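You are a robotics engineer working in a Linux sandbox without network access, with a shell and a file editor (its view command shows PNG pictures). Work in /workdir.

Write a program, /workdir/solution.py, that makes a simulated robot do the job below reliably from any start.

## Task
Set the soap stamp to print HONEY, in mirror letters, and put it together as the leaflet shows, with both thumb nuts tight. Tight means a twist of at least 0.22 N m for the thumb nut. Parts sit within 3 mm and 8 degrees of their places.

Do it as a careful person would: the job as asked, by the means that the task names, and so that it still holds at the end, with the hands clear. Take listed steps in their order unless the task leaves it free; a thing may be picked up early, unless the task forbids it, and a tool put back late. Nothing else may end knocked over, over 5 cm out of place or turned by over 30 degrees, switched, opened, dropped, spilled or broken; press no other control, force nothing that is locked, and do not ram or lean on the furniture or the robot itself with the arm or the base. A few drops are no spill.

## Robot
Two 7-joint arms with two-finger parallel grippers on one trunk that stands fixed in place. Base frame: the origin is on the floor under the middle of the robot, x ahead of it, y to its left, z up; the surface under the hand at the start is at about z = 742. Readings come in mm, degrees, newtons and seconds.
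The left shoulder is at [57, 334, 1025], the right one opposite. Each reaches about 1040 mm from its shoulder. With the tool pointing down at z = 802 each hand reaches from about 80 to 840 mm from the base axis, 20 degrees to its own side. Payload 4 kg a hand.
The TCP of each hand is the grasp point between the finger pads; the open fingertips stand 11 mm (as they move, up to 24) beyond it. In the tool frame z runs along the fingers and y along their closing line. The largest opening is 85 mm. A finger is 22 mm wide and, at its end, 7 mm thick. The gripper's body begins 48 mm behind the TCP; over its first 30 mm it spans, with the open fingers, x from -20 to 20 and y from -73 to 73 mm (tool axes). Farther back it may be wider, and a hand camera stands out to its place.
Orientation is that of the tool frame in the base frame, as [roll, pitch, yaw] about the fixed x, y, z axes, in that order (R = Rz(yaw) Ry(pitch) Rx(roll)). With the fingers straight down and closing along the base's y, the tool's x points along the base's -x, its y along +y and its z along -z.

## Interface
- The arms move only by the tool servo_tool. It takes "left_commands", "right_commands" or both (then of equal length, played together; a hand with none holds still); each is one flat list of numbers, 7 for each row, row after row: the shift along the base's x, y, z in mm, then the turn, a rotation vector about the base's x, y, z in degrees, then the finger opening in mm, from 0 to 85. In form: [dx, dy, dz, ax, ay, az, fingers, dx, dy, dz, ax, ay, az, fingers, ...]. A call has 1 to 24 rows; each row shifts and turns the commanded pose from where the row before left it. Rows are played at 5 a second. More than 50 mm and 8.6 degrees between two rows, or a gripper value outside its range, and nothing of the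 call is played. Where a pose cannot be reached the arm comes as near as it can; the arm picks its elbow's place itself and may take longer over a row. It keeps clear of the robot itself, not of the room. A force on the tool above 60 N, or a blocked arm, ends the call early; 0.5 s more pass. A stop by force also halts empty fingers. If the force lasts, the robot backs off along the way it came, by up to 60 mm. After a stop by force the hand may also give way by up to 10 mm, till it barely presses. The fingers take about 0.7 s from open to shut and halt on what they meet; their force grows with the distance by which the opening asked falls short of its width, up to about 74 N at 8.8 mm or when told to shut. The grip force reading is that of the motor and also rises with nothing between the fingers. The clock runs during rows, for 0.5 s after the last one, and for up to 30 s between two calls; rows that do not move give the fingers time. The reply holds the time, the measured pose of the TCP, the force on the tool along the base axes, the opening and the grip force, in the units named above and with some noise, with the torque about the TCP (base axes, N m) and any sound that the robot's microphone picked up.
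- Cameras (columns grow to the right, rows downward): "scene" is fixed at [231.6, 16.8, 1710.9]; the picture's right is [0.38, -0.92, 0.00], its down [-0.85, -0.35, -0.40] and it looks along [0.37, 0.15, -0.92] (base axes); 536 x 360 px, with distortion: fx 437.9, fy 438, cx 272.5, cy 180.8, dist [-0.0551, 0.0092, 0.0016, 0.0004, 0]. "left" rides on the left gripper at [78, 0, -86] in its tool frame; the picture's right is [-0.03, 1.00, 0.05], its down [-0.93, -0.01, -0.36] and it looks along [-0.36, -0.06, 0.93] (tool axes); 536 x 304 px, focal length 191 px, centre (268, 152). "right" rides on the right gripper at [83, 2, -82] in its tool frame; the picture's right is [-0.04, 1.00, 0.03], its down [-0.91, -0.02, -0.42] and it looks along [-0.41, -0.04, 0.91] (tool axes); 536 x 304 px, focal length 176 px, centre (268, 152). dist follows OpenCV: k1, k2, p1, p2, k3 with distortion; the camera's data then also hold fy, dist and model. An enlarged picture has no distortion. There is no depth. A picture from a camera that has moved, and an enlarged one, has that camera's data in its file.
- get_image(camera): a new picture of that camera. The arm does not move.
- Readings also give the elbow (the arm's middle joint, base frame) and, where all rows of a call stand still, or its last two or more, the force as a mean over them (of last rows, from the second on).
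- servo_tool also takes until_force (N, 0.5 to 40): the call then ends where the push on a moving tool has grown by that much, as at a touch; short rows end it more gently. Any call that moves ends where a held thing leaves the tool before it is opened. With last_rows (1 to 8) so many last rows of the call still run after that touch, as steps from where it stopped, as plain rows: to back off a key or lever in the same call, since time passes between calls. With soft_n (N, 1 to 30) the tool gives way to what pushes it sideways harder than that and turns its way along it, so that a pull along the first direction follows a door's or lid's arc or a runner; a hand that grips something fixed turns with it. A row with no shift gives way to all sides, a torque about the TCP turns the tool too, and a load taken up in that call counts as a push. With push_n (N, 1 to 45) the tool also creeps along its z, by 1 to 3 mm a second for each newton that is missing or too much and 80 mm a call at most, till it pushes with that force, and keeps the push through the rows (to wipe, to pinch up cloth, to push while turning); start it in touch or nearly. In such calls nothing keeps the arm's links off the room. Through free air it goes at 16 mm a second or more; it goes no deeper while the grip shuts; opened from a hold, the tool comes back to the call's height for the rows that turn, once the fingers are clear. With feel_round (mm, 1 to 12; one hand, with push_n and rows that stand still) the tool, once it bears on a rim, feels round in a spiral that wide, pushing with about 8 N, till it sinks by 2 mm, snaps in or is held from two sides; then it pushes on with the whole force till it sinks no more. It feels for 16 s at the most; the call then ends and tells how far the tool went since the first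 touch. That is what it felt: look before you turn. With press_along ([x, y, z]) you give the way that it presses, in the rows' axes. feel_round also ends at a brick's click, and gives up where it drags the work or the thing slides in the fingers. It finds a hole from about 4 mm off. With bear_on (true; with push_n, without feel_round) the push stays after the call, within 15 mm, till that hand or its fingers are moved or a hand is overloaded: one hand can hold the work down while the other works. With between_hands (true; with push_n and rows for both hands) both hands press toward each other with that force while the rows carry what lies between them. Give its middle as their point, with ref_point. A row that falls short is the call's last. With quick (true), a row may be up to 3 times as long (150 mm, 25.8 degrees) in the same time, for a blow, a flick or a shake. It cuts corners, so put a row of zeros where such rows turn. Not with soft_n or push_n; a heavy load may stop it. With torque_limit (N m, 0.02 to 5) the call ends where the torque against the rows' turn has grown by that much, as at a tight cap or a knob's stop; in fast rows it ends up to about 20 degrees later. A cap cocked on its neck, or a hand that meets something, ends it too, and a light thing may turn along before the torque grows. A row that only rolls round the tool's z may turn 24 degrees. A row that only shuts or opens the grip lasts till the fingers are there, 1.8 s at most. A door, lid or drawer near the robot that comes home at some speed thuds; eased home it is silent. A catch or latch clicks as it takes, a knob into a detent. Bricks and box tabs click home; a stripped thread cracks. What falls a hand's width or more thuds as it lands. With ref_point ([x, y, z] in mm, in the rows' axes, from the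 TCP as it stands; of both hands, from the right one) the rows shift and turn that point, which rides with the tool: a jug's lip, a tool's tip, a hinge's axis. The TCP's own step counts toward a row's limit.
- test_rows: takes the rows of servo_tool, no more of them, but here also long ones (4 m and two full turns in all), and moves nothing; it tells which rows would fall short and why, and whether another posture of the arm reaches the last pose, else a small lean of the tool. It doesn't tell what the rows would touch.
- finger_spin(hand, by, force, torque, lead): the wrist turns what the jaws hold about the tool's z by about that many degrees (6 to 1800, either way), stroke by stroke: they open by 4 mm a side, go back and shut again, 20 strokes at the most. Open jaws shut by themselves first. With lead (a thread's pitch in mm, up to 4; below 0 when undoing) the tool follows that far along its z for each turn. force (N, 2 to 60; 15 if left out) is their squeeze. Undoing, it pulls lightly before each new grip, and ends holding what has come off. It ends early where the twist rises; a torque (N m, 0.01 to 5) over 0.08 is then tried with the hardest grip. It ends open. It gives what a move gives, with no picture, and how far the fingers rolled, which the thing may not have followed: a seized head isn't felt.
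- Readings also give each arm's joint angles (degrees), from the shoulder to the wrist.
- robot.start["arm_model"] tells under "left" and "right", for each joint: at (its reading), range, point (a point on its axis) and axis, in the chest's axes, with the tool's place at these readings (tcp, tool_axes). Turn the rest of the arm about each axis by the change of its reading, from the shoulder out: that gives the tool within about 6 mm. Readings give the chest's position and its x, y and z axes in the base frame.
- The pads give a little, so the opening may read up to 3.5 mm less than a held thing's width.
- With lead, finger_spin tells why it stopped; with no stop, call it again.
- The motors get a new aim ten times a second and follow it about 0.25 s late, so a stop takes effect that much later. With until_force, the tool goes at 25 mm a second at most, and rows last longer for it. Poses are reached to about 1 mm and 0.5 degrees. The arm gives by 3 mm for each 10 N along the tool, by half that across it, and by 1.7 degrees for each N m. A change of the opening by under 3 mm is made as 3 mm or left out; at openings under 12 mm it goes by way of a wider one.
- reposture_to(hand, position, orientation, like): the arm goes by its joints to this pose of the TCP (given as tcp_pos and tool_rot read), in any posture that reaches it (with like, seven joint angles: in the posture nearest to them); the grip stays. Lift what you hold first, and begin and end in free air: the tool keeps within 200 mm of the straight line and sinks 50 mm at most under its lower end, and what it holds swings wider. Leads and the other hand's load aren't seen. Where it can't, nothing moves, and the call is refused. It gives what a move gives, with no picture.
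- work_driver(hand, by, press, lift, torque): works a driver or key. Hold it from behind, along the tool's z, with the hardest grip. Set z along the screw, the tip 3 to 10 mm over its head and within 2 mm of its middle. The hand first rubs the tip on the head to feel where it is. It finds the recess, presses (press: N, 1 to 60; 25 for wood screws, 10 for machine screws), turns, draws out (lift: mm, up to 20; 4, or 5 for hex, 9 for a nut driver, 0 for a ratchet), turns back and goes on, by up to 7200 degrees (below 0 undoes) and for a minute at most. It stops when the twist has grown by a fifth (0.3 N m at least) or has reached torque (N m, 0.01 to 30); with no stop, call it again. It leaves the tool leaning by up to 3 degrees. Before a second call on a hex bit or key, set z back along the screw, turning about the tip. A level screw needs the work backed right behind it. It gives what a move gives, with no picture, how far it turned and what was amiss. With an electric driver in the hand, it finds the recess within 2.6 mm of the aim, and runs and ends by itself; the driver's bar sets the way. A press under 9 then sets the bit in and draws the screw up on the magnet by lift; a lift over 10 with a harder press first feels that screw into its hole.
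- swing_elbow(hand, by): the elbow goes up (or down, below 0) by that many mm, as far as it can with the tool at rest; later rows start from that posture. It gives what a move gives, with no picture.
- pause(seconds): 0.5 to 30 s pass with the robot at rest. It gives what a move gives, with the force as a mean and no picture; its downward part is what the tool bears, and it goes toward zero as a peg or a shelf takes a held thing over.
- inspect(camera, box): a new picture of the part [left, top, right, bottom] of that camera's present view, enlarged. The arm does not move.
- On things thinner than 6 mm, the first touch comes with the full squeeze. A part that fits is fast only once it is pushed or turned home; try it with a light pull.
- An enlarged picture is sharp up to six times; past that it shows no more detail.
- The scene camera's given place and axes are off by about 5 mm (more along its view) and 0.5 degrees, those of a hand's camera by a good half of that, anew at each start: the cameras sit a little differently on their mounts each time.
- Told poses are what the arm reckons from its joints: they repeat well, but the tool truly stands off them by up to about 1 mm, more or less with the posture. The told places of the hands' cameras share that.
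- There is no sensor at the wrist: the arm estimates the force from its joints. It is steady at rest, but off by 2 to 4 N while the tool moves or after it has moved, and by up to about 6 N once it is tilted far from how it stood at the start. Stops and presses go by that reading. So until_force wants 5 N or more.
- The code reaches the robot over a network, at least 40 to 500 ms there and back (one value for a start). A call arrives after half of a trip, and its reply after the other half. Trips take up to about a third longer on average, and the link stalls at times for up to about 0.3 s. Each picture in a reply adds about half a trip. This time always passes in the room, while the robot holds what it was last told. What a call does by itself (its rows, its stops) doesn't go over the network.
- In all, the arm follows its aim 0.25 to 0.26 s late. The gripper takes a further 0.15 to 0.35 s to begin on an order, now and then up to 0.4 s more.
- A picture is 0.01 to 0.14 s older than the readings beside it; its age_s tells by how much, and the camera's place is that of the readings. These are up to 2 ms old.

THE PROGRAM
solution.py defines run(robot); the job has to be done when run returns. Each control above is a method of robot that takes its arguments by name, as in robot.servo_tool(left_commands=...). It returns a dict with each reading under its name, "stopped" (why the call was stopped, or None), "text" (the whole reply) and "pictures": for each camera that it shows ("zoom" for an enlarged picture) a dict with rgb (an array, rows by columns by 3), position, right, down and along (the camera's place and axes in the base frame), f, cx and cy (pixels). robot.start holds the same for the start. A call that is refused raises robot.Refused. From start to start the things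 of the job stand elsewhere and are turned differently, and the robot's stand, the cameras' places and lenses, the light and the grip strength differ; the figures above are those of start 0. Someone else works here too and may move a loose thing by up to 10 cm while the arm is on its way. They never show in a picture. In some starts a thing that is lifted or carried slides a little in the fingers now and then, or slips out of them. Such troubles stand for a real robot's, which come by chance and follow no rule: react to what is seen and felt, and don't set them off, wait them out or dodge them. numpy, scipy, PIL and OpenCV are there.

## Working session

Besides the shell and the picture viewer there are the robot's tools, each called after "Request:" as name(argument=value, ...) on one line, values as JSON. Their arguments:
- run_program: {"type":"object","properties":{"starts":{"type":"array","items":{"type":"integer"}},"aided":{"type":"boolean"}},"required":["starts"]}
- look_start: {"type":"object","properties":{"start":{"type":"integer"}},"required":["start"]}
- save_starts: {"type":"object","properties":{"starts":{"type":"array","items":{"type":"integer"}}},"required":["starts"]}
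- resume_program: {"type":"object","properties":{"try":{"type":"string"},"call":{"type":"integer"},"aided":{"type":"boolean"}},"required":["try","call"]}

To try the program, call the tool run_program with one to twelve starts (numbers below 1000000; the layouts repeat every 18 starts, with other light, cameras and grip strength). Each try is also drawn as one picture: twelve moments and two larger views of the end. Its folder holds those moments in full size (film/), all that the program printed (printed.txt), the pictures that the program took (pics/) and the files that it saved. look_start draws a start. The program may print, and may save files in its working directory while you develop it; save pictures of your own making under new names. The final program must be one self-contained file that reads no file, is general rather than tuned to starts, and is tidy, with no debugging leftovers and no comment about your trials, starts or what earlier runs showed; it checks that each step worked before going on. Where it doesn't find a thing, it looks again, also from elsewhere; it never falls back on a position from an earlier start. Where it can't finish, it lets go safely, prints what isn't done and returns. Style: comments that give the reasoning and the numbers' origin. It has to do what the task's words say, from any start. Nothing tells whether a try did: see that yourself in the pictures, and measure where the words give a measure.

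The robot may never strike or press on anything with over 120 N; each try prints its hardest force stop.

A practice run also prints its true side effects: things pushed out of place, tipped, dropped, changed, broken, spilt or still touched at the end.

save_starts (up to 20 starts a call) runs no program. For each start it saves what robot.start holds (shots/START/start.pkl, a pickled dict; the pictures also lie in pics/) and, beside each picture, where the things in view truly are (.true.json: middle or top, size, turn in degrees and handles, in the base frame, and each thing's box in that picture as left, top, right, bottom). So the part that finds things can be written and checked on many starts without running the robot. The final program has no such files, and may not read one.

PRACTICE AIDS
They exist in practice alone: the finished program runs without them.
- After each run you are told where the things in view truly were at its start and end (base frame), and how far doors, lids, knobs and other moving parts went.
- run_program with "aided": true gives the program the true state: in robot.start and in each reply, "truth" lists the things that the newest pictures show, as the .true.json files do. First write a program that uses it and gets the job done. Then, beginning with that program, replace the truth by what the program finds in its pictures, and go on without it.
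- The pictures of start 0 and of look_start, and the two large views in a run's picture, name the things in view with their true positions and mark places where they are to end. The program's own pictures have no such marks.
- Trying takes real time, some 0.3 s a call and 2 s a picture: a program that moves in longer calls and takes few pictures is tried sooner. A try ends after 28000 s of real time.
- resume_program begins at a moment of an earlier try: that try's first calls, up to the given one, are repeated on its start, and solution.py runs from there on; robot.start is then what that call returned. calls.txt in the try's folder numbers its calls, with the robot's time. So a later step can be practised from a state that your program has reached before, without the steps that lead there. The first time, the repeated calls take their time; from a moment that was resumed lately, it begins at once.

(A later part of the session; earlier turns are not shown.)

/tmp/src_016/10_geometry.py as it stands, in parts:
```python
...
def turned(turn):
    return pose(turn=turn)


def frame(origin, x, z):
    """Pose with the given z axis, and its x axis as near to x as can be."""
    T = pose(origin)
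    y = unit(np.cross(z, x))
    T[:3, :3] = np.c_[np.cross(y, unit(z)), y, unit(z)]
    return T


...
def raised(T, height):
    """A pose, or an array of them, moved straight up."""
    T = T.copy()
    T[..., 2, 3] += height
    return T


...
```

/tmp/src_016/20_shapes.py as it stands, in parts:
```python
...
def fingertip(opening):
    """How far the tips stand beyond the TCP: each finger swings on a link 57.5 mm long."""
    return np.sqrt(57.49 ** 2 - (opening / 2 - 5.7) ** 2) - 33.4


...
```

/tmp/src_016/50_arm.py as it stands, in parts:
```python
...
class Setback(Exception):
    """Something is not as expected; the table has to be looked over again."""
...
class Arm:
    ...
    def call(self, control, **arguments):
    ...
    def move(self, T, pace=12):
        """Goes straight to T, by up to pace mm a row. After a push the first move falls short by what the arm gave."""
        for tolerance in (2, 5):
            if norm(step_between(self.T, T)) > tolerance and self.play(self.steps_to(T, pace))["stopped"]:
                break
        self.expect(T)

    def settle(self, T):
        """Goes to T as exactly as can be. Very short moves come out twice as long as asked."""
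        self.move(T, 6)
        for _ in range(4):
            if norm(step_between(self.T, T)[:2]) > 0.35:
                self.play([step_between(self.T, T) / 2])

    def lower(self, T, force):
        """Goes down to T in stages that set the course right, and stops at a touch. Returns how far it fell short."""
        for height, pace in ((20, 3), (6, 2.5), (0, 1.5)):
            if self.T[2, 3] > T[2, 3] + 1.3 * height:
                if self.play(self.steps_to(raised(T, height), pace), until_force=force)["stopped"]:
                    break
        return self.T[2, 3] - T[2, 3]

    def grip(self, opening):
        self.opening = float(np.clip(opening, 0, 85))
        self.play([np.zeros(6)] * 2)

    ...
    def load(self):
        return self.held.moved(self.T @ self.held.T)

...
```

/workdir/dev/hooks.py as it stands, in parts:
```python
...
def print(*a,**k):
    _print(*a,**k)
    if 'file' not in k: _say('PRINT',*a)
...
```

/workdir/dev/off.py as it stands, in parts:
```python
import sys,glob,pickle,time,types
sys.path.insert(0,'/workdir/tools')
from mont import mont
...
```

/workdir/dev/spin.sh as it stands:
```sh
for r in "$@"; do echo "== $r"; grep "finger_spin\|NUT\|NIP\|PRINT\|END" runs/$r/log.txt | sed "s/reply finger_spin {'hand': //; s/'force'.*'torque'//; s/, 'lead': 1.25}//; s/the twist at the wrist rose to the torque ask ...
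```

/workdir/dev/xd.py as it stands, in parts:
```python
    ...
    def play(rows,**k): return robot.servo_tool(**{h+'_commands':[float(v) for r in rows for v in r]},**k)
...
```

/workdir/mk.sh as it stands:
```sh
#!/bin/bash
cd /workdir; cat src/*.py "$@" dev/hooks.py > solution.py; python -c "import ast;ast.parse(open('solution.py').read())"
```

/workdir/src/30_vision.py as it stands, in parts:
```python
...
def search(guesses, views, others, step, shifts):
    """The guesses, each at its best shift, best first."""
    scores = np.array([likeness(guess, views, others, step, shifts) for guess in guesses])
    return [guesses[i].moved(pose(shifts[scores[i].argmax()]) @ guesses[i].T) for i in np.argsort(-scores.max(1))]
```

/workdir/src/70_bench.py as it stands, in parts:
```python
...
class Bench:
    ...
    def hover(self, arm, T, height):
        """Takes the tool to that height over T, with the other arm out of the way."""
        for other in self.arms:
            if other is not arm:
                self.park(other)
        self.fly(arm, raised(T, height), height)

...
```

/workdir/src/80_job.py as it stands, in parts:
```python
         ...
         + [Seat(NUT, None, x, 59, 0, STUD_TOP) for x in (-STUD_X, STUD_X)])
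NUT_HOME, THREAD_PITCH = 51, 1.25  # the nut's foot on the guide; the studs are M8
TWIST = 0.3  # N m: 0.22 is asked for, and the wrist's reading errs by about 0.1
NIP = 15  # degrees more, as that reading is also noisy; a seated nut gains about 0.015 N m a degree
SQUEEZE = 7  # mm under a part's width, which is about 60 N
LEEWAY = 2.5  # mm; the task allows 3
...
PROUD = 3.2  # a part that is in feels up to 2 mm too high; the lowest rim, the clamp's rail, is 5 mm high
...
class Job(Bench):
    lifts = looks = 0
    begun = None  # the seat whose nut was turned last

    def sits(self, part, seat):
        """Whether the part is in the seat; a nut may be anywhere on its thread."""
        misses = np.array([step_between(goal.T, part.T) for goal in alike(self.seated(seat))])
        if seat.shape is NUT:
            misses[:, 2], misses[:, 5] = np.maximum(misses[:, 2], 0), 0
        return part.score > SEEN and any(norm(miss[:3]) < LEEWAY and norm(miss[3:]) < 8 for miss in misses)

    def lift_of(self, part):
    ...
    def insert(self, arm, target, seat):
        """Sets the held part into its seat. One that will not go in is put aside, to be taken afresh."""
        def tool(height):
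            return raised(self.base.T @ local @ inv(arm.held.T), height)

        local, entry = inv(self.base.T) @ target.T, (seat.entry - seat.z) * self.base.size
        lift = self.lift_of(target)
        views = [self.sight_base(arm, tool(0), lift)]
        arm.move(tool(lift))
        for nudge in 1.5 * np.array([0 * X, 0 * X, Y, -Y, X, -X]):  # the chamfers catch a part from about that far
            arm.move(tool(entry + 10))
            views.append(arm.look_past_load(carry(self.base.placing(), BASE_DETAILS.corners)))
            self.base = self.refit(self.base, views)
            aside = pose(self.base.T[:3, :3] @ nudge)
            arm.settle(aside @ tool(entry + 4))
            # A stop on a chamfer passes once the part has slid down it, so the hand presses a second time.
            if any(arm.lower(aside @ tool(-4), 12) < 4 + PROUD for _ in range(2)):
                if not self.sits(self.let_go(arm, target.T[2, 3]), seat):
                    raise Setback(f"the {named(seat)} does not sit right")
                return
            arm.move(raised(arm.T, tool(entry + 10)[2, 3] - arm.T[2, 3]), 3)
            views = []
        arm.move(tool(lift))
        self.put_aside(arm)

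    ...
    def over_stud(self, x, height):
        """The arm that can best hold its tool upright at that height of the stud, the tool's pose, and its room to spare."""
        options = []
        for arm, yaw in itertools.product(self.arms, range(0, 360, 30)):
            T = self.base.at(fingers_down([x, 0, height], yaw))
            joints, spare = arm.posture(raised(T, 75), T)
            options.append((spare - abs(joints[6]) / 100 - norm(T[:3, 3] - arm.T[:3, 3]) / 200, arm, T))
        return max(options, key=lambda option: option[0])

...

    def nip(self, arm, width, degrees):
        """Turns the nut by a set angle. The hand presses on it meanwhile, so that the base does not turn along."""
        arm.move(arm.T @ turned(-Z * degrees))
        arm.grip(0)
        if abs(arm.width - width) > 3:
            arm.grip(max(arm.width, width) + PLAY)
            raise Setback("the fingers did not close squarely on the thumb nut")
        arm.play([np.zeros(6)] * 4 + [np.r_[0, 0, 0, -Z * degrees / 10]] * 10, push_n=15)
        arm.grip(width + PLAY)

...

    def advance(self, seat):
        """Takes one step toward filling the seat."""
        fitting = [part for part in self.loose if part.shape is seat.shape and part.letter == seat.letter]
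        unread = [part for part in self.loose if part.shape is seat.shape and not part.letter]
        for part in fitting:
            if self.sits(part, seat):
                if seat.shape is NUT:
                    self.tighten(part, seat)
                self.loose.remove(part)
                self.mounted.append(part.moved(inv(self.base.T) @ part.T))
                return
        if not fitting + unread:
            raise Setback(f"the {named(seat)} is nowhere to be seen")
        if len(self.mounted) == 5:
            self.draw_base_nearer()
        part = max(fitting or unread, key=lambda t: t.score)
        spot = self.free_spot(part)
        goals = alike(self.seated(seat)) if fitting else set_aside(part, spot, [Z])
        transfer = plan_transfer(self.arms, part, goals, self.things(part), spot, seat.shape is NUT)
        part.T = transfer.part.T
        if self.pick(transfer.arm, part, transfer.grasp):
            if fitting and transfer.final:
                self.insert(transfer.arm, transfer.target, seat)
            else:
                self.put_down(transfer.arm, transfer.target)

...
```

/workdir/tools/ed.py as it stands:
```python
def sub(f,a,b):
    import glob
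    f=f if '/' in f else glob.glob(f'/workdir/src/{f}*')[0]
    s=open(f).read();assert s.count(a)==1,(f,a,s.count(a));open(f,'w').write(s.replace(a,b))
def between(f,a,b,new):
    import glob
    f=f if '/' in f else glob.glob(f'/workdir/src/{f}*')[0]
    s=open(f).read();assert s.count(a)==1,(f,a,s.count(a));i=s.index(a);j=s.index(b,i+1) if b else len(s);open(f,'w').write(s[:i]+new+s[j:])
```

```bash
cd /workdir && for r in 017_start25 018_start25 019_start25 021_start21; do echo == $r; cut -c1-220 runs/$r/log.txt | head -40; done; bash dev/spin.sh 020_start21 020_start22 020_start27 020_start29 020_start36 020_start37 | grep -v ": 720.0" | grep -v "Looking again: the \(letter\|spacer\|bar\)" | cut -c1-200
```

```text
== 017_start25
start z 829.8 yaw 160.8 w 45.1 Fz 1.3 Tz -0.03 | nut (806.0, -19.0) base 12.0 
spin z 830.0 yaw -70.1 w 45.6 Fz 0.8 Tz -0.03 | nut (806.0, -130.0) base 12.0 the twist at the wrist rose to the torque asked for
back z 830.1 yaw -30.3 w 42.4 Fz -0.7 Tz -0.23 | nut (806.0, -130.0) base 12.0 
free z 830.0 yaw -32.1 w 42.4 Fz 0.2 Tz -0.07 | nut (806.0, -130.0) base 12.0 
free z 829.9 yaw -34.1 w 42.4 Fz 0.2 Tz -0.24 | nut (806.0, -130.0) base 12.0 
free z 829.9 yaw -35.9 w 42.4 Fz -0.2 Tz -0.18 | nut (806.0, -130.0) base 12.0 
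free z 829.9 yaw -37.9 w 42.4 Fz 0.7 Tz -0.1 | nut (806.0, -130.0) base 12.0 
free z 829.9 yaw -40.1 w 42.4 Fz 0.8 Tz 0.01 | nut (806.0, -130.0) base 12.0 
grip z 830.2 yaw -40.1 w 31.3 Fz 0.6 Tz -0.02 | nut (806.0, -130.0) base 12.0 
turn z 830.1 yaw -42.0 w 31.3 Fz -0.2 Tz -0.21 | nut (806.0, -132.0) base 12.0 
turn z 830.1 yaw -44.1 w 31.3 Fz -0.1 Tz -0.13 | nut (806.0, -134.0) base 12.0 
turn z 830.1 yaw -45.9 w 31.3 Fz 0.6 Tz -0.1 | nut (806.0, -136.0) base 12.0 
turn z 830.1 yaw -48.1 w 31.3 Fz -0.2 Tz 0.41 | nut (806.0, -138.0) base 12.0 
turn z 830.1 yaw -50.0 w 31.3 Fz -0.5 Tz 0.17 | nut (806.0, -140.0) base 12.0 
turn z 830.1 yaw -52.1 w 31.3 Fz 0.5 Tz 0.47 | nut (806.0, -142.0) base 12.0 
turn z 830.0 yaw -54.0 w 31.3 Fz 0.8 Tz -0.29 | nut (806.0, -144.0) base 11.0 
turn z 830.0 yaw -55.9 w 31.3 Fz 0.4 Tz 0.61 | nut (806.0, -146.0) base 11.0 
turn z 829.9 yaw -57.8 w 31.3 Fz 2.6 Tz -0.29 | nut (806.0, -147.0) base 11.0 
turn z 829.8 yaw -59.8 w 31.3 Fz 1.5 Tz 0.24 | nut (806.0, -149.0) base 11.0 
turn z 829.8 yaw -61.6 w 31.3 Fz 1.8 Tz -0.19 | nut (806.0, -151.0) base 11.0 
turn z 829.7 yaw -63.6 w 31.3 Fz 0.3 Tz 0.46 | nut (806.0, -152.0) base 10.0 
turn z 829.6 yaw -65.7 w 31.3 Fz 0.9 Tz 0.2 | nut (806.0, -154.0) base 9.0 
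turn z 829.5 yaw -67.6 w 31.3 Fz 1.3 Tz 0.54 | nut (806.0, -156.0) base 9.0 
turn z 829.6 yaw -69.6 w 31.3 Fz 1.7 Tz 0.18 | nut (806.0, -157.0) base 8.0 
turn z 829.5 yaw -71.7 w 31.3 Fz -0.3 Tz 0.34 | nut (806.0, -159.0) base 6.0 
turn z 829.5 yaw -73.7 w 31.3 Fz -0.9 Tz 0.03 | nut (806.0, -160.0) base 5.0 
turn z 829.6 yaw -75.6 w 31.3 Fz 0.5 Tz -0.19 | nut (806.0, -162.0) base 4.0 
press z 829.4 yaw -76.1 w 31.3 Fz 9.8 Tz -0.15 | nut (806.0, -162.0) base 4.0 
turn z 829.2 yaw -77.6 w 30.8 Fz 23.5 Tz 0.52 | nut (806.0, -163.0) base 3.0 
turn z 828.9 yaw -79.4 w 30.8 Fz 25.5 Tz 0.24 | nut (806.0, -163.0) base 3.0 
turn z 828.7 yaw -81.5 w 30.8 Fz 24.8 Tz 0.28 | nut (806.0, -163.0) base 3.0 
turn z 828.5 yaw -83.4 w 30.8 Fz 25.4 Tz 0.47 | nut (806.0, -164.0) base 3.0 
turn z 828.4 yaw -85.5 w 30.5 Fz 23.2 Tz 0.56 | nut (806.0, -164.0) base 3.0 
turn z 828.2 yaw -87.5 w 30.5 Fz 24.1 Tz 0.51 | nut (806.0, -165.0) base 3.0 
turn z 828.0 yaw -89.3 w 30.5 Fz 24.3 Tz 0.43 | nut (806.0, -166.0) base 2.0 
turn z 827.8 yaw -91.3 w 30.5 Fz 24.5 Tz 0.85 | nut (806.0, -168.0) base 1.0 
open z 827.8 yaw -91.4 w 42.1 Fz 0.4 Tz 0.07 | nut (806.0, -168.0) base 1.0 
== 018_start25
spin z 830.3 yaw -66.8 w 45.6 Fz -0.4 Tz -0.08 | nut (806.0, -127.0) base 12.0 the twist at the wrist rose to the torque asked for
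free mean -0.26 sd 0.01 z 830.3 yaw -36.6 w 42.4 Fz 1.2 Tz -0.25 | nut (806.0, -127.0) base 12.0 
grip mean -0.21 sd 0.06 z 830.4 yaw -36.6 w 31.3 Fz 3.0 Tz -0.13 | nut (806.0, -127.0) base 12.0 
press z 830.4 yaw -36.6 w 31.3 Fz 25.4 Tz -0.27 | nut (806.0, -127.0) base 12.0 
press mean -0.18 sd 0.09 z 830.3 yaw -36.6 w 31.3 Fz 26.1 Tz -0.15 | nut (806.0, -127.0) base 12.0 
turn mean 0.10 sd 0.04 z 830.2 yaw -40.7 w 31.3 Fz 23.7 Tz 0.1 | nut (806.0, -131.0) base 11.0 
turn mean -0.09 sd 0.14 z 830.0 yaw -44.7 w 31.3 Fz 26.1 Tz -0.12 | nut (806.0, -135.0) base 11.0 
turn mean 0.03 sd 0.22 z 829.4 yaw -48.6 w 31.3 Fz 24.0 Tz 0.02 | nut (806.0, -139.0) base 11.0 
turn mean 0.10 sd 0.24 z 828.6 yaw -52.6 w 31.3 Fz 25.0 Tz -0.22 | nut (806.0, -143.0) base 11.0 
turn mean 0.04 sd 0.25 z 827.8 yaw -56.6 w 31.3 Fz 22.3 Tz 0.39 | nut (806.0, -146.0) base 11.0 
turn mean 0.02 sd 0.23 z 826.4 yaw -60.8 w 31.3 Fz 25.6 Tz -0.29 | nut (806.0, -149.0) base 11.0 
turn mean 0.05 sd 0.26 z 824.8 yaw -64.9 w 31.3 Fz 24.3 Tz -0.11 | nut (806.0, -152.0) base 11.0 
turn mean -0.04 sd 0.23 z 822.9 yaw -69.0 w 30.8 Fz 22.7 Tz -0.08 | nut (806.0, -154.0) base 10.0 
turn mean -0.06 sd 0.19 z 821.1 yaw -73.2 w 30.5 Fz 22.5 Tz 0.01 | nut (806.0, -153.0) base 10.0 
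t: 1492.8
left_tcp_pos: [661.8, 120.5, 822.5]
left_tool_rot: [-179.5, 0.2, -71.9]
left_wrist_force: [-6.7, 0.6, 24.8]
left_still pressing with: 25
left_torque: [-0.28, -0.15, 0.42]
left_gripper_width: 30.8
left_grasp_force: 95.5
left_joint angles: [14.5, 56.8, -11.6, 57.6, 11.1, 66.2, 46.6]
left_elbow: [401.7, 248.1, 1256.2]
right_tcp_pos: [459.3, -500.1, 1014.7]
right_tool_rot: [-179.8, -0.2, -59.8]
right_wrist_force: [-0.6, 1.5, 0.7]
right_torque: [-0.28, 0.02, 0.07]
right_gripper_width: 75.6
right_grasp_force: 0.2
right_joint angles: [-44.8, 21.7, -30.7, 88.8, 11.4, 72.3, -47.4]
right_elbow: [164.0, -441.8, 1416.9]
left joints allow a turn about the tool's z of: [150.0, -250.0]
chest position: [-0.7, -0.2, 1024.9]
chest axes: [[1.0, 0.0, 0.0007], [0.0, 1.0, 0.0001], [-0.0007, -0.0001, 1.0]]
open z 815.4 yaw -73.0 w 42.9 Fz 18.3 Tz -0.06 | nut (806.0, -153.0) base 10.0 
free mean -0.04 sd 0.01 z 815.3 yaw -72.9 w 42.9 Fz 18.1 Tz -0.04 | nut (806.0, -153.0) base 10.0 
== 019_start25
spin z 830.3 yaw -66.8 w 45.6 Fz -0.4 Tz -0.08 | nut (806.0, -127.0) base 12.0 the twist at the wrist rose to the torque asked for
nip 0.40 rolled -16.4 z 830.5 yaw -53.2 w 31.3 Fz 2.8 Tz -0.22 | nut (806.0, -143.0) base 11.0 stopped in row 14 (left hand): the torque grew by the amount asked; the commanded pose is 
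  open z 830.4 yaw -53.0 w 42.4 Fz 1.2 Tz -0.17 | nut (806.0, -143.0) base 11.0 
nip 0.40 rolled -1.2 z 829.5 yaw -24.3 w 31.3 Fz 0.1 Tz -0.08 | nut (806.0, -144.0) base 11.0 stopped in row 7 (left hand): the torque grew by the amount asked; the commanded pose is n
  open z 829.5 yaw -24.0 w 42.4 Fz -0.1 Tz -0.11 | nut (806.0, -144.0) base 11.0 
nip 3.00 rolled 59.8 z 829.2 yaw -24.2 w 31.3 Fz 20.4 Tz -0.17 | nut (806.0, -84.0) base 11.0 
  open z 829.2 yaw -24.0 w 42.4 Fz -0.3 Tz -0.12 | nut (806.0, -84.0) base 11.0 
spin z 820.8 yaw -64.0 w 45.1 Fz 0.4 Tz 0.14 | nut (806.0, -124.0) base 11.0 the twist at the wrist rose to the torque asked for
nip 0.15 rolled -4.6 z 821.3 yaw -68.6 w 31.3 Fz 2.5 Tz 0.04 | nut (806.0, -129.0) base 11.0 stopped in row 8 (left hand): the torque grew by the amount asked; the commanded pose is n
  open z 821.2 yaw -68.5 w 42.1 Fz -0.1 Tz 0.04 | nut (806.0, -129.0) base 11.0 
nip 0.22 rolled -9.1 z 829.4 yaw -77.6 w 31.3 Fz 0.6 Tz -0.03 | nut (806.0, -138.0) base 11.0 stopped in row 11 (left hand): the torque grew by the amount asked; the commanded pose is 
  open z 829.4 yaw -77.4 w 42.4 Fz 0.2 Tz 0.0 | nut (806.0, -138.0) base 11.0 
nip 0.30 rolled -2.4 z 829.3 yaw -79.7 w 31.3 Fz 0.7 Tz 0.0 | nut (806.0, -140.0) base 11.0 stopped in row 7 (left hand): the torque grew by the amount asked; the commanded pose is n
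  open z 829.2 yaw -79.6 w 42.4 Fz 0.7 Tz 0.02 | nut (806.0, -140.0) base 11.0 
nip 0.40 rolled -9.7 z 828.9 yaw -89.2 w 31.3 Fz 0.3 Tz -0.27 | nut (806.0, -149.0) base 10.0 stopped in row 11 (left hand): the torque grew by the amount asked; the commanded pose is 
  open z 828.9 yaw -89.1 w 42.4 Fz 0.9 Tz -0.28 | nut (806.0, -149.0) base 10.0 
nip 0.50 rolled -1.9 z 829.6 yaw -91.0 w 31.3 Fz 0.4 Tz 0.13 | nut (806.0, -150.0) base 10.0 stopped in row 7 (left hand): the torque grew by the amount asked; the commanded pose is n
  open z 829.6 yaw -90.8 w 42.4 Fz 0.2 Tz 0.0 | nut (806.0, -150.0) base 10.0 
== 021_start21
start p [0. 0. 0.] yaw -151.9 w 35.1 Fz -0.1 Tz 0.0 | nut (795.0, 147.0) base -1.0 None None 
spin p [-0.3  0.3 -1.2] yaw -62.6 w 41.3 Fz -2.0 Tz 0.1 | nut (795.0, 55.0) base -1.0 71.0 3 the twist at the wrist rose to the torque asked for
nip 6 (Tz0 0.08) p [ 0.7  0.7 -1.1] yaw -53.1 w 27.3 Fz 15.2 Tz 0.07 | nut (795.0, 49.0) base -1.0 None None 
nip 6 (Tz0 0.00) p [ 2.4  2.3 -1.3] yaw -58.8 w 27.3 Fz 14.1 Tz 0.2 | nut (795.0, 43.0) base -2.0 None None 
nip 6 (Tz0 0.12) p [ 4.2  4.  -1. ] yaw -64.7 w 27.3 Fz 14.2 Tz 0.21 | nut (795.0, 38.0) base -3.0 None None 
nip 6 (Tz0 0.18) p [ 6.6  6.1 -1.1] yaw -71.1 w 27.3 Fz 17.8 Tz 0.33 | nut (795.0, 31.0) base -7.0 None None 
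nip 6 (Tz0 0.01) p [10.6  9.1 -1.1] yaw -76.6 w 27.3 Fz 27.0 Tz 0.54 | nut (795.0, 26.0) base -10.0 None None 
spin on tight p [11.   9.  -1.2] yaw -116.4 w 41.0 Fz -0.9 Tz 0.13 | nut (795.0, -14.0) base -50.0 40.0 2 
spin on tight p [10.2  8.7 -0.9] yaw -82.0 w 40.2 Fz 0.4 Tz 0.01 | nut (795.0, -25.0) base -66.0 11.0 2 the twist at the wrist rose to the torque asked for
nip -60 (Tz0 0.04) p [11.6  9.7 -0.6] yaw -22.0 w 27.7 Fz 13.7 Tz 0.05 | nut (795.0, 35.0) base -66.0 None None 
spin p [11.1  9.9 -0.9] yaw -28.8 w 41.0 Fz -1.4 Tz 0.15 | nut (795.0, -9.0) base -66.0 38.0 2 the twist at the wrist rose to the torque asked for
nip 20 (Tz0 0.07) p [14.1 11.5 -1. ] yaw -33.1 w 27.7 Fz 15.1 Tz 0.32 | nut (795.0, -28.0) base -68.0 None None 
== 020_start21
[809 1265 v110]   'right', 'by': 720, : 0.3  | : 438.0 | strokes: 7
[811 1301 v110]   'right', 'by': 720, : 0.3 TORQ | : 123.0 | strokes: 5
[814 1307 v110]   NIP [  3.4   1.4  -0.1   0.4  -0.4 -14.5] w 27.3 27.3 F [ 0.1 -1.3 16. ] Tz 0.46 grip 59.8
[817 1312 v110] NUT -0.0
[821 1316 v111] PRINT Looking again: the thumb nut is not where it should be.
[964 1512 v123]   'left', 'by': 720, : 0.3  | : 526.0 | strokes: 8
[970 1573 v123]   'left', 'by': 720, : 0.3 TORQ | : 541.0 | strokes: 6
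[973 1580 v123]   NIP [  3.5  -1.4  -0.1  -0.3  -0.8 -14.3] w 26.9 26.9 F [-1.  -0.8 14.1] Tz 0.44 grip 59.5
[976 1584 v123] NUT -0.0
[977 1589 v123] PRINT The stamp is set to HONEY and both nuts are tight.
[977 1589 v123] END real 2396 cpu 278 mem 545
== 020_start22
[622 774 v89] PRINT Looking again: the thumb nut is not where it should be.
[819 1172 v108]   'right', 'by': 720, : 0.3 TORQ | : 270.0 | strokes: 4
[822 1179 v108]   NIP [ -0.1   0.1  -0.1   0.2  -0.4 -13.7] w 27.6 27.6 F [-3.9 -6.6 14.2] Tz 0.8 grip 83.9
[825 1184 v108] NUT -0.0
[881 1472 v115]   'left', 'by': 720, : 0.3 TORQ | : 312.0 | strokes: 4
[884 1479 v115]   NIP [ -0.3   0.1  -0.4  -0.1   0.1 -13.7] w 28.1 27.6 F [-4.2  0.4 15.6] Tz 0.62 grip 83.7
[887 1484 v115] NUT -0.0
[888 1491 v115] PRINT The stamp is set to HONEY and both nuts are tight.
[888 1491 v115] END real 1773 cpu 109 mem 495
== 020_start27
[215 258 v25] PRINT Looking again: no hand can take the letter block to its place.
[996 1393 v132]   'left', 'by': 720, : 0.3  | : 710.0 | strokes: 5
[997 1436 v132]   'left', 'by': 720, : 0.3 TORQ | : 322.0 | strokes: 4
[1000 1443 v132]   NIP [  0.   -0.1  -0.5  -0.1  -0.4 -13.8] w 30.5 30.5 F [-7.7  2.6 14.8] Tz 0.65 grip 69.5
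[1003 1448 v132] NUT 2.3
[1076 1696 v139]   'right', 'by': 720, : 0.3 the grip shut on nothing | : 351.0 | strokes: 3
[1076 1696 v139] PRINT Looking again: the thumb nut does not run home.
[1222 1841 v151]   NIP [ 0.8  0.2  0.1  0.  -0.1 60.3] w 31.3 31.3 F [-3.8  3.4 15. ] Tz -0.22 grip 69.4
[1228 1863 v151]   'left', 'by': 720, : 0.3 TORQ | : 58.0 | strokes: 2
[1231 1870 v151]   NIP [  0.8  -1.9  -0.7  -0.4  -0.3 -14.3] w 31.3 30.5 F [-1.8  0.3 16.6] Tz 0.19 grip 70.2
[1234 1874 v151] NUT 0.0
[1235 1879 v151] PRINT The stamp is set to HONEY and both nuts are tight.
[1235 1879 v151] END real 2341 cpu 429 mem 664
== 020_start29
[774 1262 v109]   'left', 'by': 720, : 0.3 TORQ | : 301.0 | strokes: 4
[777 1269 v109]   NIP [ -0.2   0.   -0.3   0.1  -0.3 -13.9] w 27.4 27.4 F [-5.5  2.4 14. ] Tz 0.62 grip 56.6
[780 1274 v109] NUT -0.0
[842 1570 v116]   'right', 'by': 720, : 0.3 TORQ | : 306.0 | strokes: 4
[845 1577 v116]   NIP [  0.5  -0.1  -0.3   0.2   0.2 -13.8] w 26.6 27.4 F [-4.4 -3.6 16.7] Tz 0.58 grip 56.6
[848 1582 v116] NUT -0.0
[849 1587 v116] PRINT The stamp is set to HONEY and both nuts are tight.
[849 1587 v116] END real 1824 cpu 111 mem 388
== 020_start36
[216 217 v26] PRINT Looking again: the fingers did not close squarely on the letter block E.
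[367 341 v40] PRINT Looking again: the fingers did not close squarely on the letter block E.
[929 944 v116] PRINT Looking again: the thumb nut is not where it should be.
[1130 1331 v135]   'left', 'by': 720, : 0.3 TORQ | : 225.0 | strokes: 4
[1133 1338 v135]   NIP [  3.4  -0.4  -0.2  -0.   -0.4 -13.6] w 29.3 29.5 F [-0.6 -2.1 14.4] Tz 0.59 grip 75.7
[1136 1342 v135] NUT 0.0
[1197 1431 v145] PRINT Looking again: the stamp base is not where it was.
[1407 1833 v167]   'left', 'by': 720, : 0.3 TORQ | : 218.0 | strokes: 4
[1410 1839 v167]   NIP [  0.9  -0.2  -0.3  -0.2  -0.3 -13.9] w 29.3 29.3 F [-5.2  1.  15.5] Tz 0.57 grip 76.0
[1413 1844 v167] NUT 0.0
[1414 1848 v167] PRINT The stamp is set to HONEY and both nuts are tight.
[1414 1848 v167] END real 2545 cpu 546 mem 558
== 020_start37
[714 903 v109] PRINT Looking again: the window clamp has slipped out of the fingers.
[1120 1517 v155]   'left', 'by': 720, : 0.3 TORQ | : 12.0 | strokes: 2
[1123 1524 v155]   NIP [  0.1  -0.6  -0.4  -0.5  -0.3 -13.5] w 30.7 31.4 F [-4.8  1.4 15.3] Tz 0.59 grip 76.8
[1126 1528 v155] NUT 1.0
[1191 1800 v162]   'right', 'by': 720, : 0.3 TORQ | : 12.0 | strokes: 2
[1194 1806 v162]   NIP [  0.2   0.1  -0.3  -0.2  -0.3 -13.5] w 30.7 31.4 F [-5.2 -3.9 15. ] Tz 0.75 grip 76.2
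[1197 1811 v162] NUT 1.0
[1198 1815 v162] PRINT The stamp is set to HONEY and both nuts are tight.
[1198 1815 v162] END real 2161 cpu 170 mem 572
```

```bash
cd /workdir && ls runs/020_start27 && cat > dev/sp2.py <<'E'
import pickle,glob,sys,numpy as np,re
for d in sorted(glob.glob('runs/01[456]_*')+glob.glob('runs/020_*')):
    try: st,log=pickle.load(open(d+'/rec.pkl','rb'))
    except Exception as e: continue
    t=open(d+'/log.txt').read()
    m=re.search(r'STOCK table ([\d.]+) size ([\d.]+)',t)
    if not m: continue
    tb,sz=map(float,m.groups())
    out=[]
    for n,name,k,r in log:
        if name=='finger_spin':
            h=k['hand'];w=29*sz
            tip=r[h+'_tcp_pos'][2]-(np.sqrt(57.49**2-(w/2-5.7)**2)-33.4)-tb
            out.append('%d/%d%s'%(r.get('fingers rolled',-1),r.get('strokes',-1),'' if not r['stopped'] else '*(h%.1f j%d w%.0f)'%(tip/sz,r[h+'_joint angles'][6],r[h+'_gripper_width'])))
    print(d[5:],'%.2f'%sz,' '.join(out))
E
python dev/sp2.py | cut -c1-260
```

```text
calls.txt
film
film.png
first.pkl
log.txt
printed.txt
rec.pkl
solution.py
views.pkl
014_start0 1.01 720/5 720/5 720/5 218/4*(h59.4 j-2 w45)
014_start1 1.07 
014_start13 1.02 
014_start2 0.94 
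015_start1 1.07 720/6 720/6 720/6 11/2*(h60.8 j33 w48) 720/5 720/5 720/5 32/2*(h59.7 j-25 w47)
015_start11 0.93 720/6 720/6 720/6 302/4*(h60.1 j90 w41) 720/5 720/5 720/5 306/4*(h59.7 j-67 w41) -90/2 68/3*(h60.7 j14 w41) 1/2*(h61.0 j7 w41) 1/2*(h60.8 j7 w41) 0/2*(h60.6 j2 w41) 0/2*(h61.0 j2 w41) 0/2*(h60.8 j1 w41) 1/2*(h61.1 j0 w41) 1/2*(h60.4 j-2 w41)
015_start3 0.93 720/5 720/5 720/5 95/3*(h61.7 j-52 w40) 720/6 720/6 720/6 97/3*(h61.4 j-48 w41)
015_start4 0.96 720/5 720/5 720/5 295/4*(h60.2 j-49 w42) 720/6 720/6 720/6 311/4*(h59.3 j88 w42) -90/2 66/3*(h60.9 j-9 w41) 1/2*(h60.2 j-1 w41) 1/2*(h61.1 j0 w41) 1/2*(h61.4 j0 w42) 1/2*(h60.3 j1 w41) 0/2*(h61.4 j2 w42) 1/2*(h60.3 j4 w42) 1/2*(h61.4 j6 w42)
015_start8 0.94 
015_start9 1.05 720/5 710/5 361/5*(h62.0 j1 w47) 720/5 720/5 351/4*(h63.4 j-84 w47)
016_start23 0.95 720/6 720/6 720/6 292/4*(h59.3 j98 w42) 1/2*(h59.3 j104 w42) 720/5 720/5 720/5 306/4*(h60.0 j-66 w42) 1/2*(h59.3 j-72 w42)
016_start24 0.97 720/5 720/5 683/6*(h60.2 j87 w42) 0/2*(h59.9 j93 w42) 720/5 710/5 681/6*(h61.4 j95 w42) 1/2*(h60.5 j98 w42)
016_start25 1.04 720/5 720/5 720/5 119/3*(h59.9 j57 w46) 0/2*(h59.6 j61 w46) 720/5 720/5 720/5 119/3*(h61.5 j-67 w46) 1/2*(h60.7 j-68 w45) 360/5*(h61.6 j11 w45) 15/1 403/5*(h61.4 j25 w45) 15/2
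016_start26 0.94 720/5 720/5 720/5 399/5*(h61.4 j7 w41) 0/2*(h61.8 j9 w41) 720/6 720/6 720/6 404/5*(h61.2 j7 w41) 0/2*(h61.6 j16 w41)
016_start28 1.00 720/6 720/6 720/6 97/3*(h60.7 j50 w44) 0/2*(h60.8 j56 w44) 720/6 720/6 720/6 91/3*(h60.3 j-48 w44) 1/2*(h60.1 j-54 w44)
016_start30 1.05 720/5 720/5 720/5 424/5*(h60.3 j19 w46) 15/1 720/6 720/6 720/6 436/5*(h60.2 j42 w46) 0/2*(h60.0 j47 w46)
016_start32 0.98 720/5 720/5 656/6*(h62.2 j-53 w44) 14/1 720/6 720/6 709/7*(h60.9 j9 w44) 1/2*(h61.0 j12 w43)
016_start51 0.97 720/5 720/5 522/5*(h61.3 j111 w42) 15/1 720/6 720/6 543/6*(h62.3 j-26 w43) 15/1
020_start21 0.93 720/5 720/5 720/5 438/7 123/5*(h60.9 j-17 w41) 526/8 541/6*(h62.2 j8 w41)
020_start22 0.96 720/5 720/5 720/5 270/4*(h59.2 j-46 w42) 720/6 720/6 720/6 312/4*(h60.8 j79 w42)
020_start27 1.05 720/5 710/5 322/4*(h63.4 j101 w46) 720/5 720/5 351/3*(h70.1 j-79 w0) 58/2*(h58.7 j23 w46)
020_start29 0.93 720/6 720/6 720/6 301/4*(h59.7 j91 w42) 720/5 720/5 720/5 306/4*(h59.2 j-66 w42)
020_start36 1.02 720/5 720/5 720/5 225/4*(h60.0 j9 w45) 720/5 720/5 720/5 218/4*(h60.9 j-7 w45)
020_start37 1.07 720/6 720/6 720/6 12/2*(h61.9 j33 w47) 720/5 720/5 720/5 12/2*(h61.9 j-2 w47)
```

```bash
cd /workdir && cat > /tmp/e1.py <<'E'
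import sys
sys.path.insert(0,'/workdir/tools')
from ed import *
sub('80','''NUT_HOME, THREAD_PITCH = 51, 1.25  # the nut's foot on the guide; the studs are M8
TWIST = 0.3  # N m: 0.22 is asked for, and the wrist's reading errs by about 0.1
NIP = 15  # degrees more, as that reading is also noisy; a seated nut gains about 0.015 N m a degree
''','''NUT_HOME = 51  # the nut's foot on the guide
SNUG = 0.08  # N m; more than that can spin the whole stamp on a smooth table, unless the hand presses on it
NIPS = (26, 10, 10)  # degrees on from snug, until the twist is felt; each adds 0.012 to 0.025 N m
TIGHT = 0.32  # N m: 0.22 is asked for, and the wrist's reading errs by about 0.1
''')
sub('80','''    begun = None  # the seat whose nut was turned last
''','''    wound = 0  # degrees by which the part that was set in last has been turned
''')
sub('80','''            if any(arm.lower(aside @ tool(-4), 12) < 4 + PROUD for _ in range(2)):
''','''            if any(arm.lower(aside @ tool(-4), 12) < 4 + PROUD for _ in range(2)):
                self.wound = 0
''')
sub('80','''        for arm, yaw in itertools.product(self.arms, range(0, 360, 30)):
''','''        for arm, yaw in itertools.product(self.arms, range(15, 360, 30)):  # square to a nut's twelve flats
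''')
s=open('/workdir/src/80_job.py').read()
a=s.index('    def nip(self');b=s.index('    def advance(self')
s=s[:a]+'''    def nip(self, arm, spot, width, degrees):
        """Turns the nut by a set angle and returns the twist. The hand presses on it, lest the base turn along."""
        unwound = arm.T @ turned(-Z * arm.side * 30 * round(arm.joints[6] / 30))  # by whole flats
        arm.move(frame(spot, unwound[:3, 0], -Z))
        arm.grip(0)
        if abs(arm.width - width) > 3:
            arm.grip(max(arm.width, width) + PLAY)
            raise Setback("the fingers did not close squarely on the thumb nut")
        reply = arm.play([np.zeros(6)] * 4 + [np.r_[0, 0, 0, -Z * degrees / 12]] * 12, push_n=25)
        spot[:2] = arm.T[:2, 3]  # on a smooth table the stamp creeps a few mm
        arm.grip(width + PLAY)
        return reply[arm.name + "_torque"][2]

    def tighten(self, nut, seat):
        """Runs the nut down until it is snug, and then nips it up."""
        _, arm, T = self.over_stud(seat.x, NUT_HOME + 9)  # the fingertips stay just over the guide's lip
        width = HOLDS[NUT][0].width * nut.size
        T = raised(T, fingertip(width))
        self.hover(arm, T, 50)
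        arm.grip(width + PLAY)
        if arm.lower(T, 8) > 2:
            raise Setback("the fingers met something on their way to the thumb nut")
        spot = T[:3, 3]
        if self.wound:  # on a nut that is snug already, the wrist would feel no rise and spin the stamp
            self.nip(arm, spot, width, -90)
        for _ in range(6):  # two turns at a time; the way down is five to seven
            arm.settle(frame(spot + 1.5 * Z, arm.T[:3, 0], -Z))
            reply = arm.call("finger_spin", hand=arm.name, by=720, force=20, torque=SNUG, lead=1)
            self.wound += reply["fingers rolled"]
            if reply["stopped"]:
                break
        if "torque asked for" not in (reply["stopped"] or "") or self.wound < 3 * 360:
            arm.grip(width + PLAY)
            raise Setback("the thumb nut does not run home")
        if not any(self.nip(arm, spot, width, degrees) > TIGHT for degrees in NIPS):
            raise Setback("the thumb nut does not get tight")
        arm.move(raised(arm.T, 50))

'''+s[b:]
open('/workdir/src/80_job.py','w').write(s)
E
python /tmp/e1.py && ./mk.sh && grep -n "leaflet or a board" -B2 src/70_bench.py
```

```text
110-        self.fixtures.append(find(LEAFLET, 1 + around(0.125, 0.025)))
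111-        if min(thing.score for thing in self.fixtures) < 0.16:  # their edges are faint: they score from 0.23 up
112:            raise Setback("the leaflet or a board cannot be made out")
```

```bash
cd /workdir && python - <<'E'
import sys
sys.path.insert(0,'/workdir/tools')
from ed import *
sub('70','< 0.16:  # their edges are faint: they score from 0.23 up','< 0.13:  # their edges are faint: they score from 0.2 up')
E
./mk.sh && rm -rf runs/*/pics && wc solution.py && free -m
```

```text
 1672 10869 87449 solution.py
               total        used        free      shared  buff/cache   available
Mem:            3983         349        3672          13         172        3634
Swap:              0           0           0
```

Request:
run_program(starts=[21,25,27,31,35,38])

```text
start 21: the program ran to its end; ended at 1735 s after 1151 calls; force stops 0; side effects: none; picture: runs/022_start21/film.png
truly, at the start (base frame, mm): stamp base middle [664.0, -10.0, 767.0], turned -1.0 degrees; brass letter h block middle [768.0, 142.0, 755.0], turned 2.0 degrees; brass letter o block middle [537.0, 271.0, 746.0], turned 11.0 degrees; brass letter n block middle [639.0, 113.0, 749.0], turned 177.0 degrees; brass letter e block middle [614.0, 276.0, 763.0], turned 92.0 degrees; brass letter y block middle [752.0, 228.0, 755.0], turned 64.0 degrees; window clamp middle [733.0, -247.0, 763.0], turned 96.0 degrees; black spacer middle [575.0, -228.0, 753.0], turned 77.0 degrees; red bar guide middle [654.0, -183.0, 756.0], turned -81.0 degrees; black spacer middle [591.0, -293.0, 753.0], turned 7.0 degrees; red bar guide middle [650.0, -283.0, 756.0], turned -94.0 degrees; thumb nut middle [605.0, -175.0, 754.0], turned -130.0 degrees; thumb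 nut middle [557.0, -335.0, 754.0], turned 128.0 degrees; brass letter l block middle [616.0, 202.0, 763.0], turned 92.0 degrees; brass letter k block middle [615.0, 239.0, 763.0], turned -88.0 degrees; type board middle [657.0, 222.0, 747.0], turned -88.0 degrees
truly, at the end (base frame, mm): stamp base middle [634.0, 0.0, 767.0], turned -13.0 degrees; brass letter h block middle [661.0, -7.0, 768.0], turned -13.0 degrees; brass letter o block middle [647.0, -3.0, 767.0], turned 167.0 degrees; brass letter n block middle [634.0, 0.0, 767.0], turned -13.0 degrees; brass letter e block middle [620.0, 3.0, 767.0], turned -13.0 degrees; brass letter y block middle [607.0, 6.0, 768.0], turned -13.0 degrees; window clamp middle [634.0, 0.0, 776.0], turned -13.0 degrees; black spacer middle [701.0, -16.0, 765.0], turned 63.0 degrees; red bar guide middle [578.0, 12.0, 785.0], turned 167.0 degrees; black spacer middle [567.0, 15.0, 765.0], turned 21.0 degrees; red bar guide middle [690.0, -13.0, 785.0], turned -13.0 degrees; thumb nut middle [567.0, 15.0, 795.0], turned 114.0 degrees; thumb nut middle [701.0, -16.0, 795.0], turned 22.0 degrees; brass letter k block middle [615.0, 239.0, 763.0], turned -88.0 degrees; brass letter l block middle [616.0, 202.0, 763.0], turned 92.0 degrees; type board middle [657.0, 222.0, 747.0], turned -88.0 degrees
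Looking again: the stamp base is not where it was.
The stamp is set to HONEY and both nuts are tight.

start 25: the program ran to its end; ended at 1772 s after 1310 calls; force stops 0; side effects: none; picture: runs/022_start25/film.png
truly, at the start (base frame, mm): stamp base middle [584.0, 107.0, 775.0], turned 12.0 degrees; brass letter h block middle [638.0, 292.0, 770.0], turned 78.0 degrees; brass letter o block middle [699.0, 205.0, 751.0], turned -161.0 degrees; brass letter n block middle [565.0, 199.0, 762.0], turned -179.0 degrees; brass letter e block middle [737.0, 322.0, 751.0], turned 123.0 degrees; brass letter y block middle [646.0, 333.0, 770.0], turned -102.0 degrees; window clamp middle [693.0, -165.0, 768.0], turned 92.0 degrees; black spacer middle [541.0, -157.0, 758.0], turned 4.0 degrees; red bar guide middle [614.0, -128.0, 761.0], turned 32.0 degrees; black spacer middle [568.0, -204.0, 758.0], turned 51.0 degrees; red bar guide middle [621.0, -248.0, 761.0], turned -108.0 degrees; thumb nut middle [545.0, -98.0, 759.0], turned -18.0 degrees; thumb nut middle [456.0, -260.0, 752.0], turned -55.0 degrees; brass letter l block middle [547.0, 290.0, 770.0], turned 78.0 degrees; brass letter k block middle [556.0, 330.0, 770.0], turned -102.0 degrees; type board middle [597.0, 300.0, 752.0], turned -102.0 degrees
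truly, at the end (base frame, mm): stamp base middle [586.0, 108.0, 775.0], turned 10.0 degrees; brass letter h block middle [555.0, 103.0, 775.0], turned -170.0 degrees; brass letter o block middle [570.0, 105.0, 775.0], turned 10.0 degrees; brass letter n block middle [586.0, 108.0, 775.0], turned -170.0 degrees; brass letter e block middle [601.0, 110.0, 775.0], turned -170.0 degrees; brass letter y block middle [616.0, 113.0, 775.0], turned -170.0 degrees; window clamp middle [586.0, 108.0, 784.0], turned 10.0 degrees; black spacer middle [510.0, 95.0, 772.0], turned 32.0 degrees; red bar guide middle [649.0, 119.0, 795.0], turned 10.0 degrees; black spacer middle [662.0, 121.0, 772.0], turned 63.0 degrees; red bar guide middle [522.0, 97.0, 795.0], turned -170.0 degrees; thumb nut middle [510.0, 95.0, 806.0], turned -121.0 degrees; thumb nut middle [661.0, 121.0, 806.0], turned -154.0 degrees; brass letter k block middle [556.0, 330.0, 770.0], turned -102.0 degrees; brass letter l block middle [547.0, 290.0, 770.0], turned 78.0 degrees; type board middle [597.0, 300.0, 752.0], turned -102.0 degrees
Looking again: the letter block E is not where it should be.
Looking again: the bar guide does not sit right.
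The stamp is set to HONEY and both nuts are tight.

start 27: the program ran to its end; ended at 1841 s after 1192 calls; force stops 0; side effects: none; picture: runs/022_start27/film.png
truly, at the start (base frame, mm): stamp base middle [579.0, 57.0, 774.0], turned -174.0 degrees; brass letter h block middle [482.0, 391.0, 750.0], turned -175.0 degrees; brass letter o block middle [610.0, 221.0, 761.0], turned 126.0 degrees; brass letter n block middle [527.0, 232.0, 761.0], turned 60.0 degrees; brass letter e block middle [738.0, 364.0, 750.0], turned 40.0 degrees; brass letter y block middle [522.0, 254.0, 754.0], turned 92.0 degrees; window clamp middle [675.0, -97.0, 767.0], turned 88.0 degrees; black spacer middle [500.0, -124.0, 757.0], turned -147.0 degrees; red bar guide middle [576.0, -88.0, 761.0], turned -169.0 degrees; black spacer middle [586.0, -44.0, 757.0], turned 57.0 degrees; red bar guide middle [581.0, -172.0, 761.0], turned -18.0 degrees; thumb nut middle [501.0, -73.0, 758.0], turned 123.0 degrees; thumb nut middle [522.0, -236.0, 758.0], turned -97.0 degrees; brass letter l block middle [571.0, 305.0, 769.0], turned 101.0 degrees; brass letter k block middle [563.0, 346.0, 769.0], turned -79.0 degrees; type board middle [614.0, 335.0, 751.0], turned -79.0 degrees
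truly, at the end (base frame, mm): stamp base middle [580.0, 57.0, 774.0], turned -175.0 degrees; brass letter h block middle [549.0, 54.0, 774.0], turned -174.0 degrees; brass letter o block middle [564.0, 56.0, 774.0], turned -175.0 degrees; brass letter n block middle [580.0, 57.0, 774.0], turned 6.0 degrees; brass letter e block middle [595.0, 58.0, 774.0], turned -174.0 degrees; brass letter y block middle [611.0, 60.0, 774.0], turned -175.0 degrees; window clamp middle [580.0, 57.0, 784.0], turned 5.0 degrees; black spacer middle [502.0, 50.0, 771.0], turned -138.0 degrees; red bar guide middle [644.0, 63.0, 795.0], turned 5.0 degrees; black spacer middle [657.0, 64.0, 771.0], turned 90.0 degrees; red bar guide middle [516.0, 51.0, 795.0], turned -174.0 degrees; thumb nut middle [503.0, 50.0, 805.0], turned 129.0 degrees; thumb nut middle [657.0, 64.0, 805.0], turned 6.0 degrees; brass letter k block middle [563.0, 346.0, 769.0], turned -79.0 degrees; brass letter l block middle [571.0, 305.0, 769.0], turned 101.0 degrees; type board middle [614.0, 335.0, 751.0], turned -79.0 degrees
Looking again: the letter block H is not where it should be.
The stamp is set to HONEY and both nuts are tight.

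start 31: the program ran to its end; ended at 1788 s after 1178 calls; force stops 0; side effects: none; picture: runs/022_start31/film.png
truly, at the start (base frame, mm): stamp base middle [633.0, -138.0, 771.0], turned -177.0 degrees; brass letter h block middle [809.0, 41.0, 758.0], turned 100.0 degrees; brass letter o block middle [808.0, 89.0, 758.0], turned -6.0 degrees; brass letter n block middle [632.0, 98.0, 766.0], turned -106.0 degrees; brass letter e block middle [648.0, -13.0, 751.0], turned -17.0 degrees; brass letter y block middle [823.0, 151.0, 758.0], turned 149.0 degrees; window clamp middle [719.0, -331.0, 765.0], turned 103.0 degrees; black spacer middle [553.0, -283.0, 755.0], turned -134.0 degrees; red bar guide middle [647.0, -283.0, 758.0], turned -74.0 degrees; black spacer middle [584.0, -349.0, 755.0], turned -38.0 degrees; red bar guide middle [631.0, -396.0, 758.0], turned -67.0 degrees; thumb nut middle [574.0, -230.0, 756.0], turned 109.0 degrees; thumb nut middle [582.0, -420.0, 756.0], turned -94.0 degrees; brass letter l block middle [646.0, 136.0, 766.0], turned 69.0 degrees; fittings board middle [650.0, -326.0, 750.0], turned -89.0 degrees; brass letter k block middle [660.0, 174.0, 766.0], turned -111.0 degrees
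truly, at the end (base frame, mm): stamp base middle [666.0, -144.0, 771.0], turned -169.0 degrees; brass letter h block middle [636.0, -149.0, 771.0], turned -169.0 degrees; brass letter o block middle [652.0, -146.0, 771.0], turned 11.0 degrees; brass letter n block middle [667.0, -143.0, 771.0], turned 11.0 degrees; brass letter e block middle [682.0, -141.0, 771.0], turned -169.0 degrees; brass letter y block middle [697.0, -138.0, 771.0], turned -169.0 degrees; window clamp middle [667.0, -144.0, 780.0], turned -169.0 degrees; black spacer middle [592.0, -159.0, 768.0], turned -106.0 degrees; red bar guide middle [729.0, -132.0, 791.0], turned 11.0 degrees; black spacer middle [741.0, -129.0, 768.0], turned -26.0 degrees; red bar guide middle [605.0, -156.0, 791.0], turned -170.0 degrees; thumb nut middle [741.0, -129.0, 801.0], turned 39.0 degrees; thumb nut middle [592.0, -158.0, 801.0], turned -137.0 degrees; brass letter k block middle [660.0, 174.0, 766.0], turned -111.0 degrees; brass letter l block middle [646.0, 136.0, 766.0], turned 69.0 degrees; fittings board middle [651.0, -339.0, 750.0], turned -86.0 degrees
Looking again: the right hand did not get to where it was sent.
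Looking again: the thumb nut is not where it should be.
The stamp is set to HONEY and both nuts are tight.

start 35: the program ran to its end; ended at 1718 s after 1041 calls; force stops 0; side effects: none; picture: runs/022_start35/film.png
truly, at the start (base frame, mm): stamp base middle [719.0, 187.0, 763.0], turned -41.0 degrees; brass letter h block middle [504.0, 357.0, 743.0], turned 122.0 degrees; brass letter o block middle [714.0, 324.0, 750.0], turned -65.0 degrees; brass letter n block middle [646.0, 309.0, 750.0], turned 25.0 degrees; brass letter e block middle [580.0, 481.0, 758.0], turned 97.0 degrees; brass letter y block middle [758.0, 438.0, 750.0], turned -45.0 degrees; window clamp middle [714.0, -19.0, 756.0], turned 92.0 degrees; black spacer middle [788.0, 4.0, 738.0], turned -158.0 degrees; red bar guide middle [642.0, 32.0, 750.0], turned 176.0 degrees; black spacer middle [625.0, -35.0, 746.0], turned -169.0 degrees; red bar guide middle [626.0, -85.0, 750.0], turned 151.0 degrees; thumb nut middle [597.0, 44.0, 748.0], turned 102.0 degrees; thumb nut middle [577.0, -14.0, 748.0], turned 6.0 degrees; brass letter l block middle [591.0, 398.0, 758.0], turned 97.0 degrees; brass letter k block middle [586.0, 439.0, 758.0], turned -83.0 degrees; type board middle [636.0, 425.0, 740.0], turned -82.0 degrees
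truly, at the end (base frame, mm): stamp base middle [687.0, 215.0, 763.0], turned -41.0 degrees; brass letter h block middle [710.0, 194.0, 763.0], turned 139.0 degrees; brass letter o block middle [699.0, 204.0, 763.0], turned -41.0 degrees; brass letter n block middle [687.0, 214.0, 763.0], turned -41.0 degrees; brass letter e block middle [675.0, 225.0, 763.0], turned -41.0 degrees; brass letter y block middle [663.0, 235.0, 763.0], turned -41.0 degrees; window clamp middle [687.0, 214.0, 773.0], turned 139.0 degrees; red bar guide middle [638.0, 257.0, 784.0], turned 139.0 degrees; black spacer middle [745.0, 163.0, 760.0], turned -122.0 degrees; red bar guide middle [735.0, 171.0, 784.0], turned -41.0 degrees; thumb nut middle [628.0, 265.0, 794.0], turned 10.0 degrees; thumb nut middle [745.0, 164.0, 794.0], turned -76.0 degrees; brass letter k block middle [586.0, 439.0, 758.0], turned -83.0 degrees; brass letter l block middle [591.0, 398.0, 758.0], turned 97.0 degrees; type board middle [636.0, 425.0, 740.0], turned -82.0 degrees
Looking again: the left hand did not get to where it was sent.
The stamp is set to HONEY and both nuts are tight.

start 38: the program ran to its end; ended at 1399 s after 1019 calls; force stops 0; side effects: none; picture: runs/022_start38/film.png
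truly, at the start (base frame, mm): stamp base middle [552.0, 1.0, 760.0], turned 17.0 degrees; brass letter h block middle [660.0, 156.0, 748.0], turned 178.0 degrees; brass letter o block middle [739.0, 260.0, 748.0], turned -67.0 degrees; brass letter n block middle [703.0, 146.0, 748.0], turned -134.0 degrees; brass letter e block middle [586.0, 323.0, 756.0], turned -103.0 degrees; brass letter y block middle [711.0, 217.0, 748.0], turned -111.0 degrees; window clamp middle [668.0, -221.0, 756.0], turned 102.0 degrees; black spacer middle [524.0, -179.0, 746.0], turned -57.0 degrees; red bar guide middle [583.0, -153.0, 749.0], turned 107.0 degrees; black spacer middle [520.0, -225.0, 746.0], turned 32.0 degrees; red bar guide middle [584.0, -277.0, 749.0], turned -133.0 degrees; thumb nut middle [508.0, -126.0, 747.0], turned 100.0 degrees; thumb nut middle [713.0, -207.0, 742.0], turned -137.0 degrees; brass letter l block middle [573.0, 249.0, 756.0], turned 80.0 degrees; brass letter k block middle [579.0, 286.0, 756.0], turned -100.0 degrees; fittings board middle [601.0, -211.0, 741.0], turned -85.0 degrees
truly, at the end (base frame, mm): stamp base middle [552.0, 1.0, 760.0], turned 16.0 degrees; brass letter h block middle [526.0, -7.0, 760.0], turned -164.0 degrees; brass letter o block middle [539.0, -3.0, 760.0], turned 15.0 degrees; brass letter n block middle [552.0, 0.0, 760.0], turned -164.0 degrees; brass letter e block middle [566.0, 4.0, 760.0], turned -164.0 degrees; brass letter y block middle [580.0, 8.0, 760.0], turned -164.0 degrees; window clamp middle [553.0, 1.0, 769.0], turned -164.0 degrees; black spacer middle [486.0, -19.0, 757.0], turned -44.0 degrees; red bar guide middle [608.0, 17.0, 778.0], turned 17.0 degrees; black spacer middle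 [620.0, 20.0, 757.0], turned 31.0 degrees; red bar guide middle [497.0, -15.0, 778.0], turned -164.0 degrees; thumb nut middle [486.0, -19.0, 788.0], turned 177.0 degrees; thumb nut middle [619.0, 20.0, 788.0], turned 61.0 degrees; brass letter k block middle [579.0, 286.0, 756.0], turned -100.0 degrees; brass letter l block middle [573.0, 249.0, 756.0], turned 80.0 degrees; type board middle [618.0, 260.0, 739.0], turned -100.0 degrees
Looking again: the fingers did not close squarely on the letter block E.
The stamp is set to HONEY and both nuts are tight.
```

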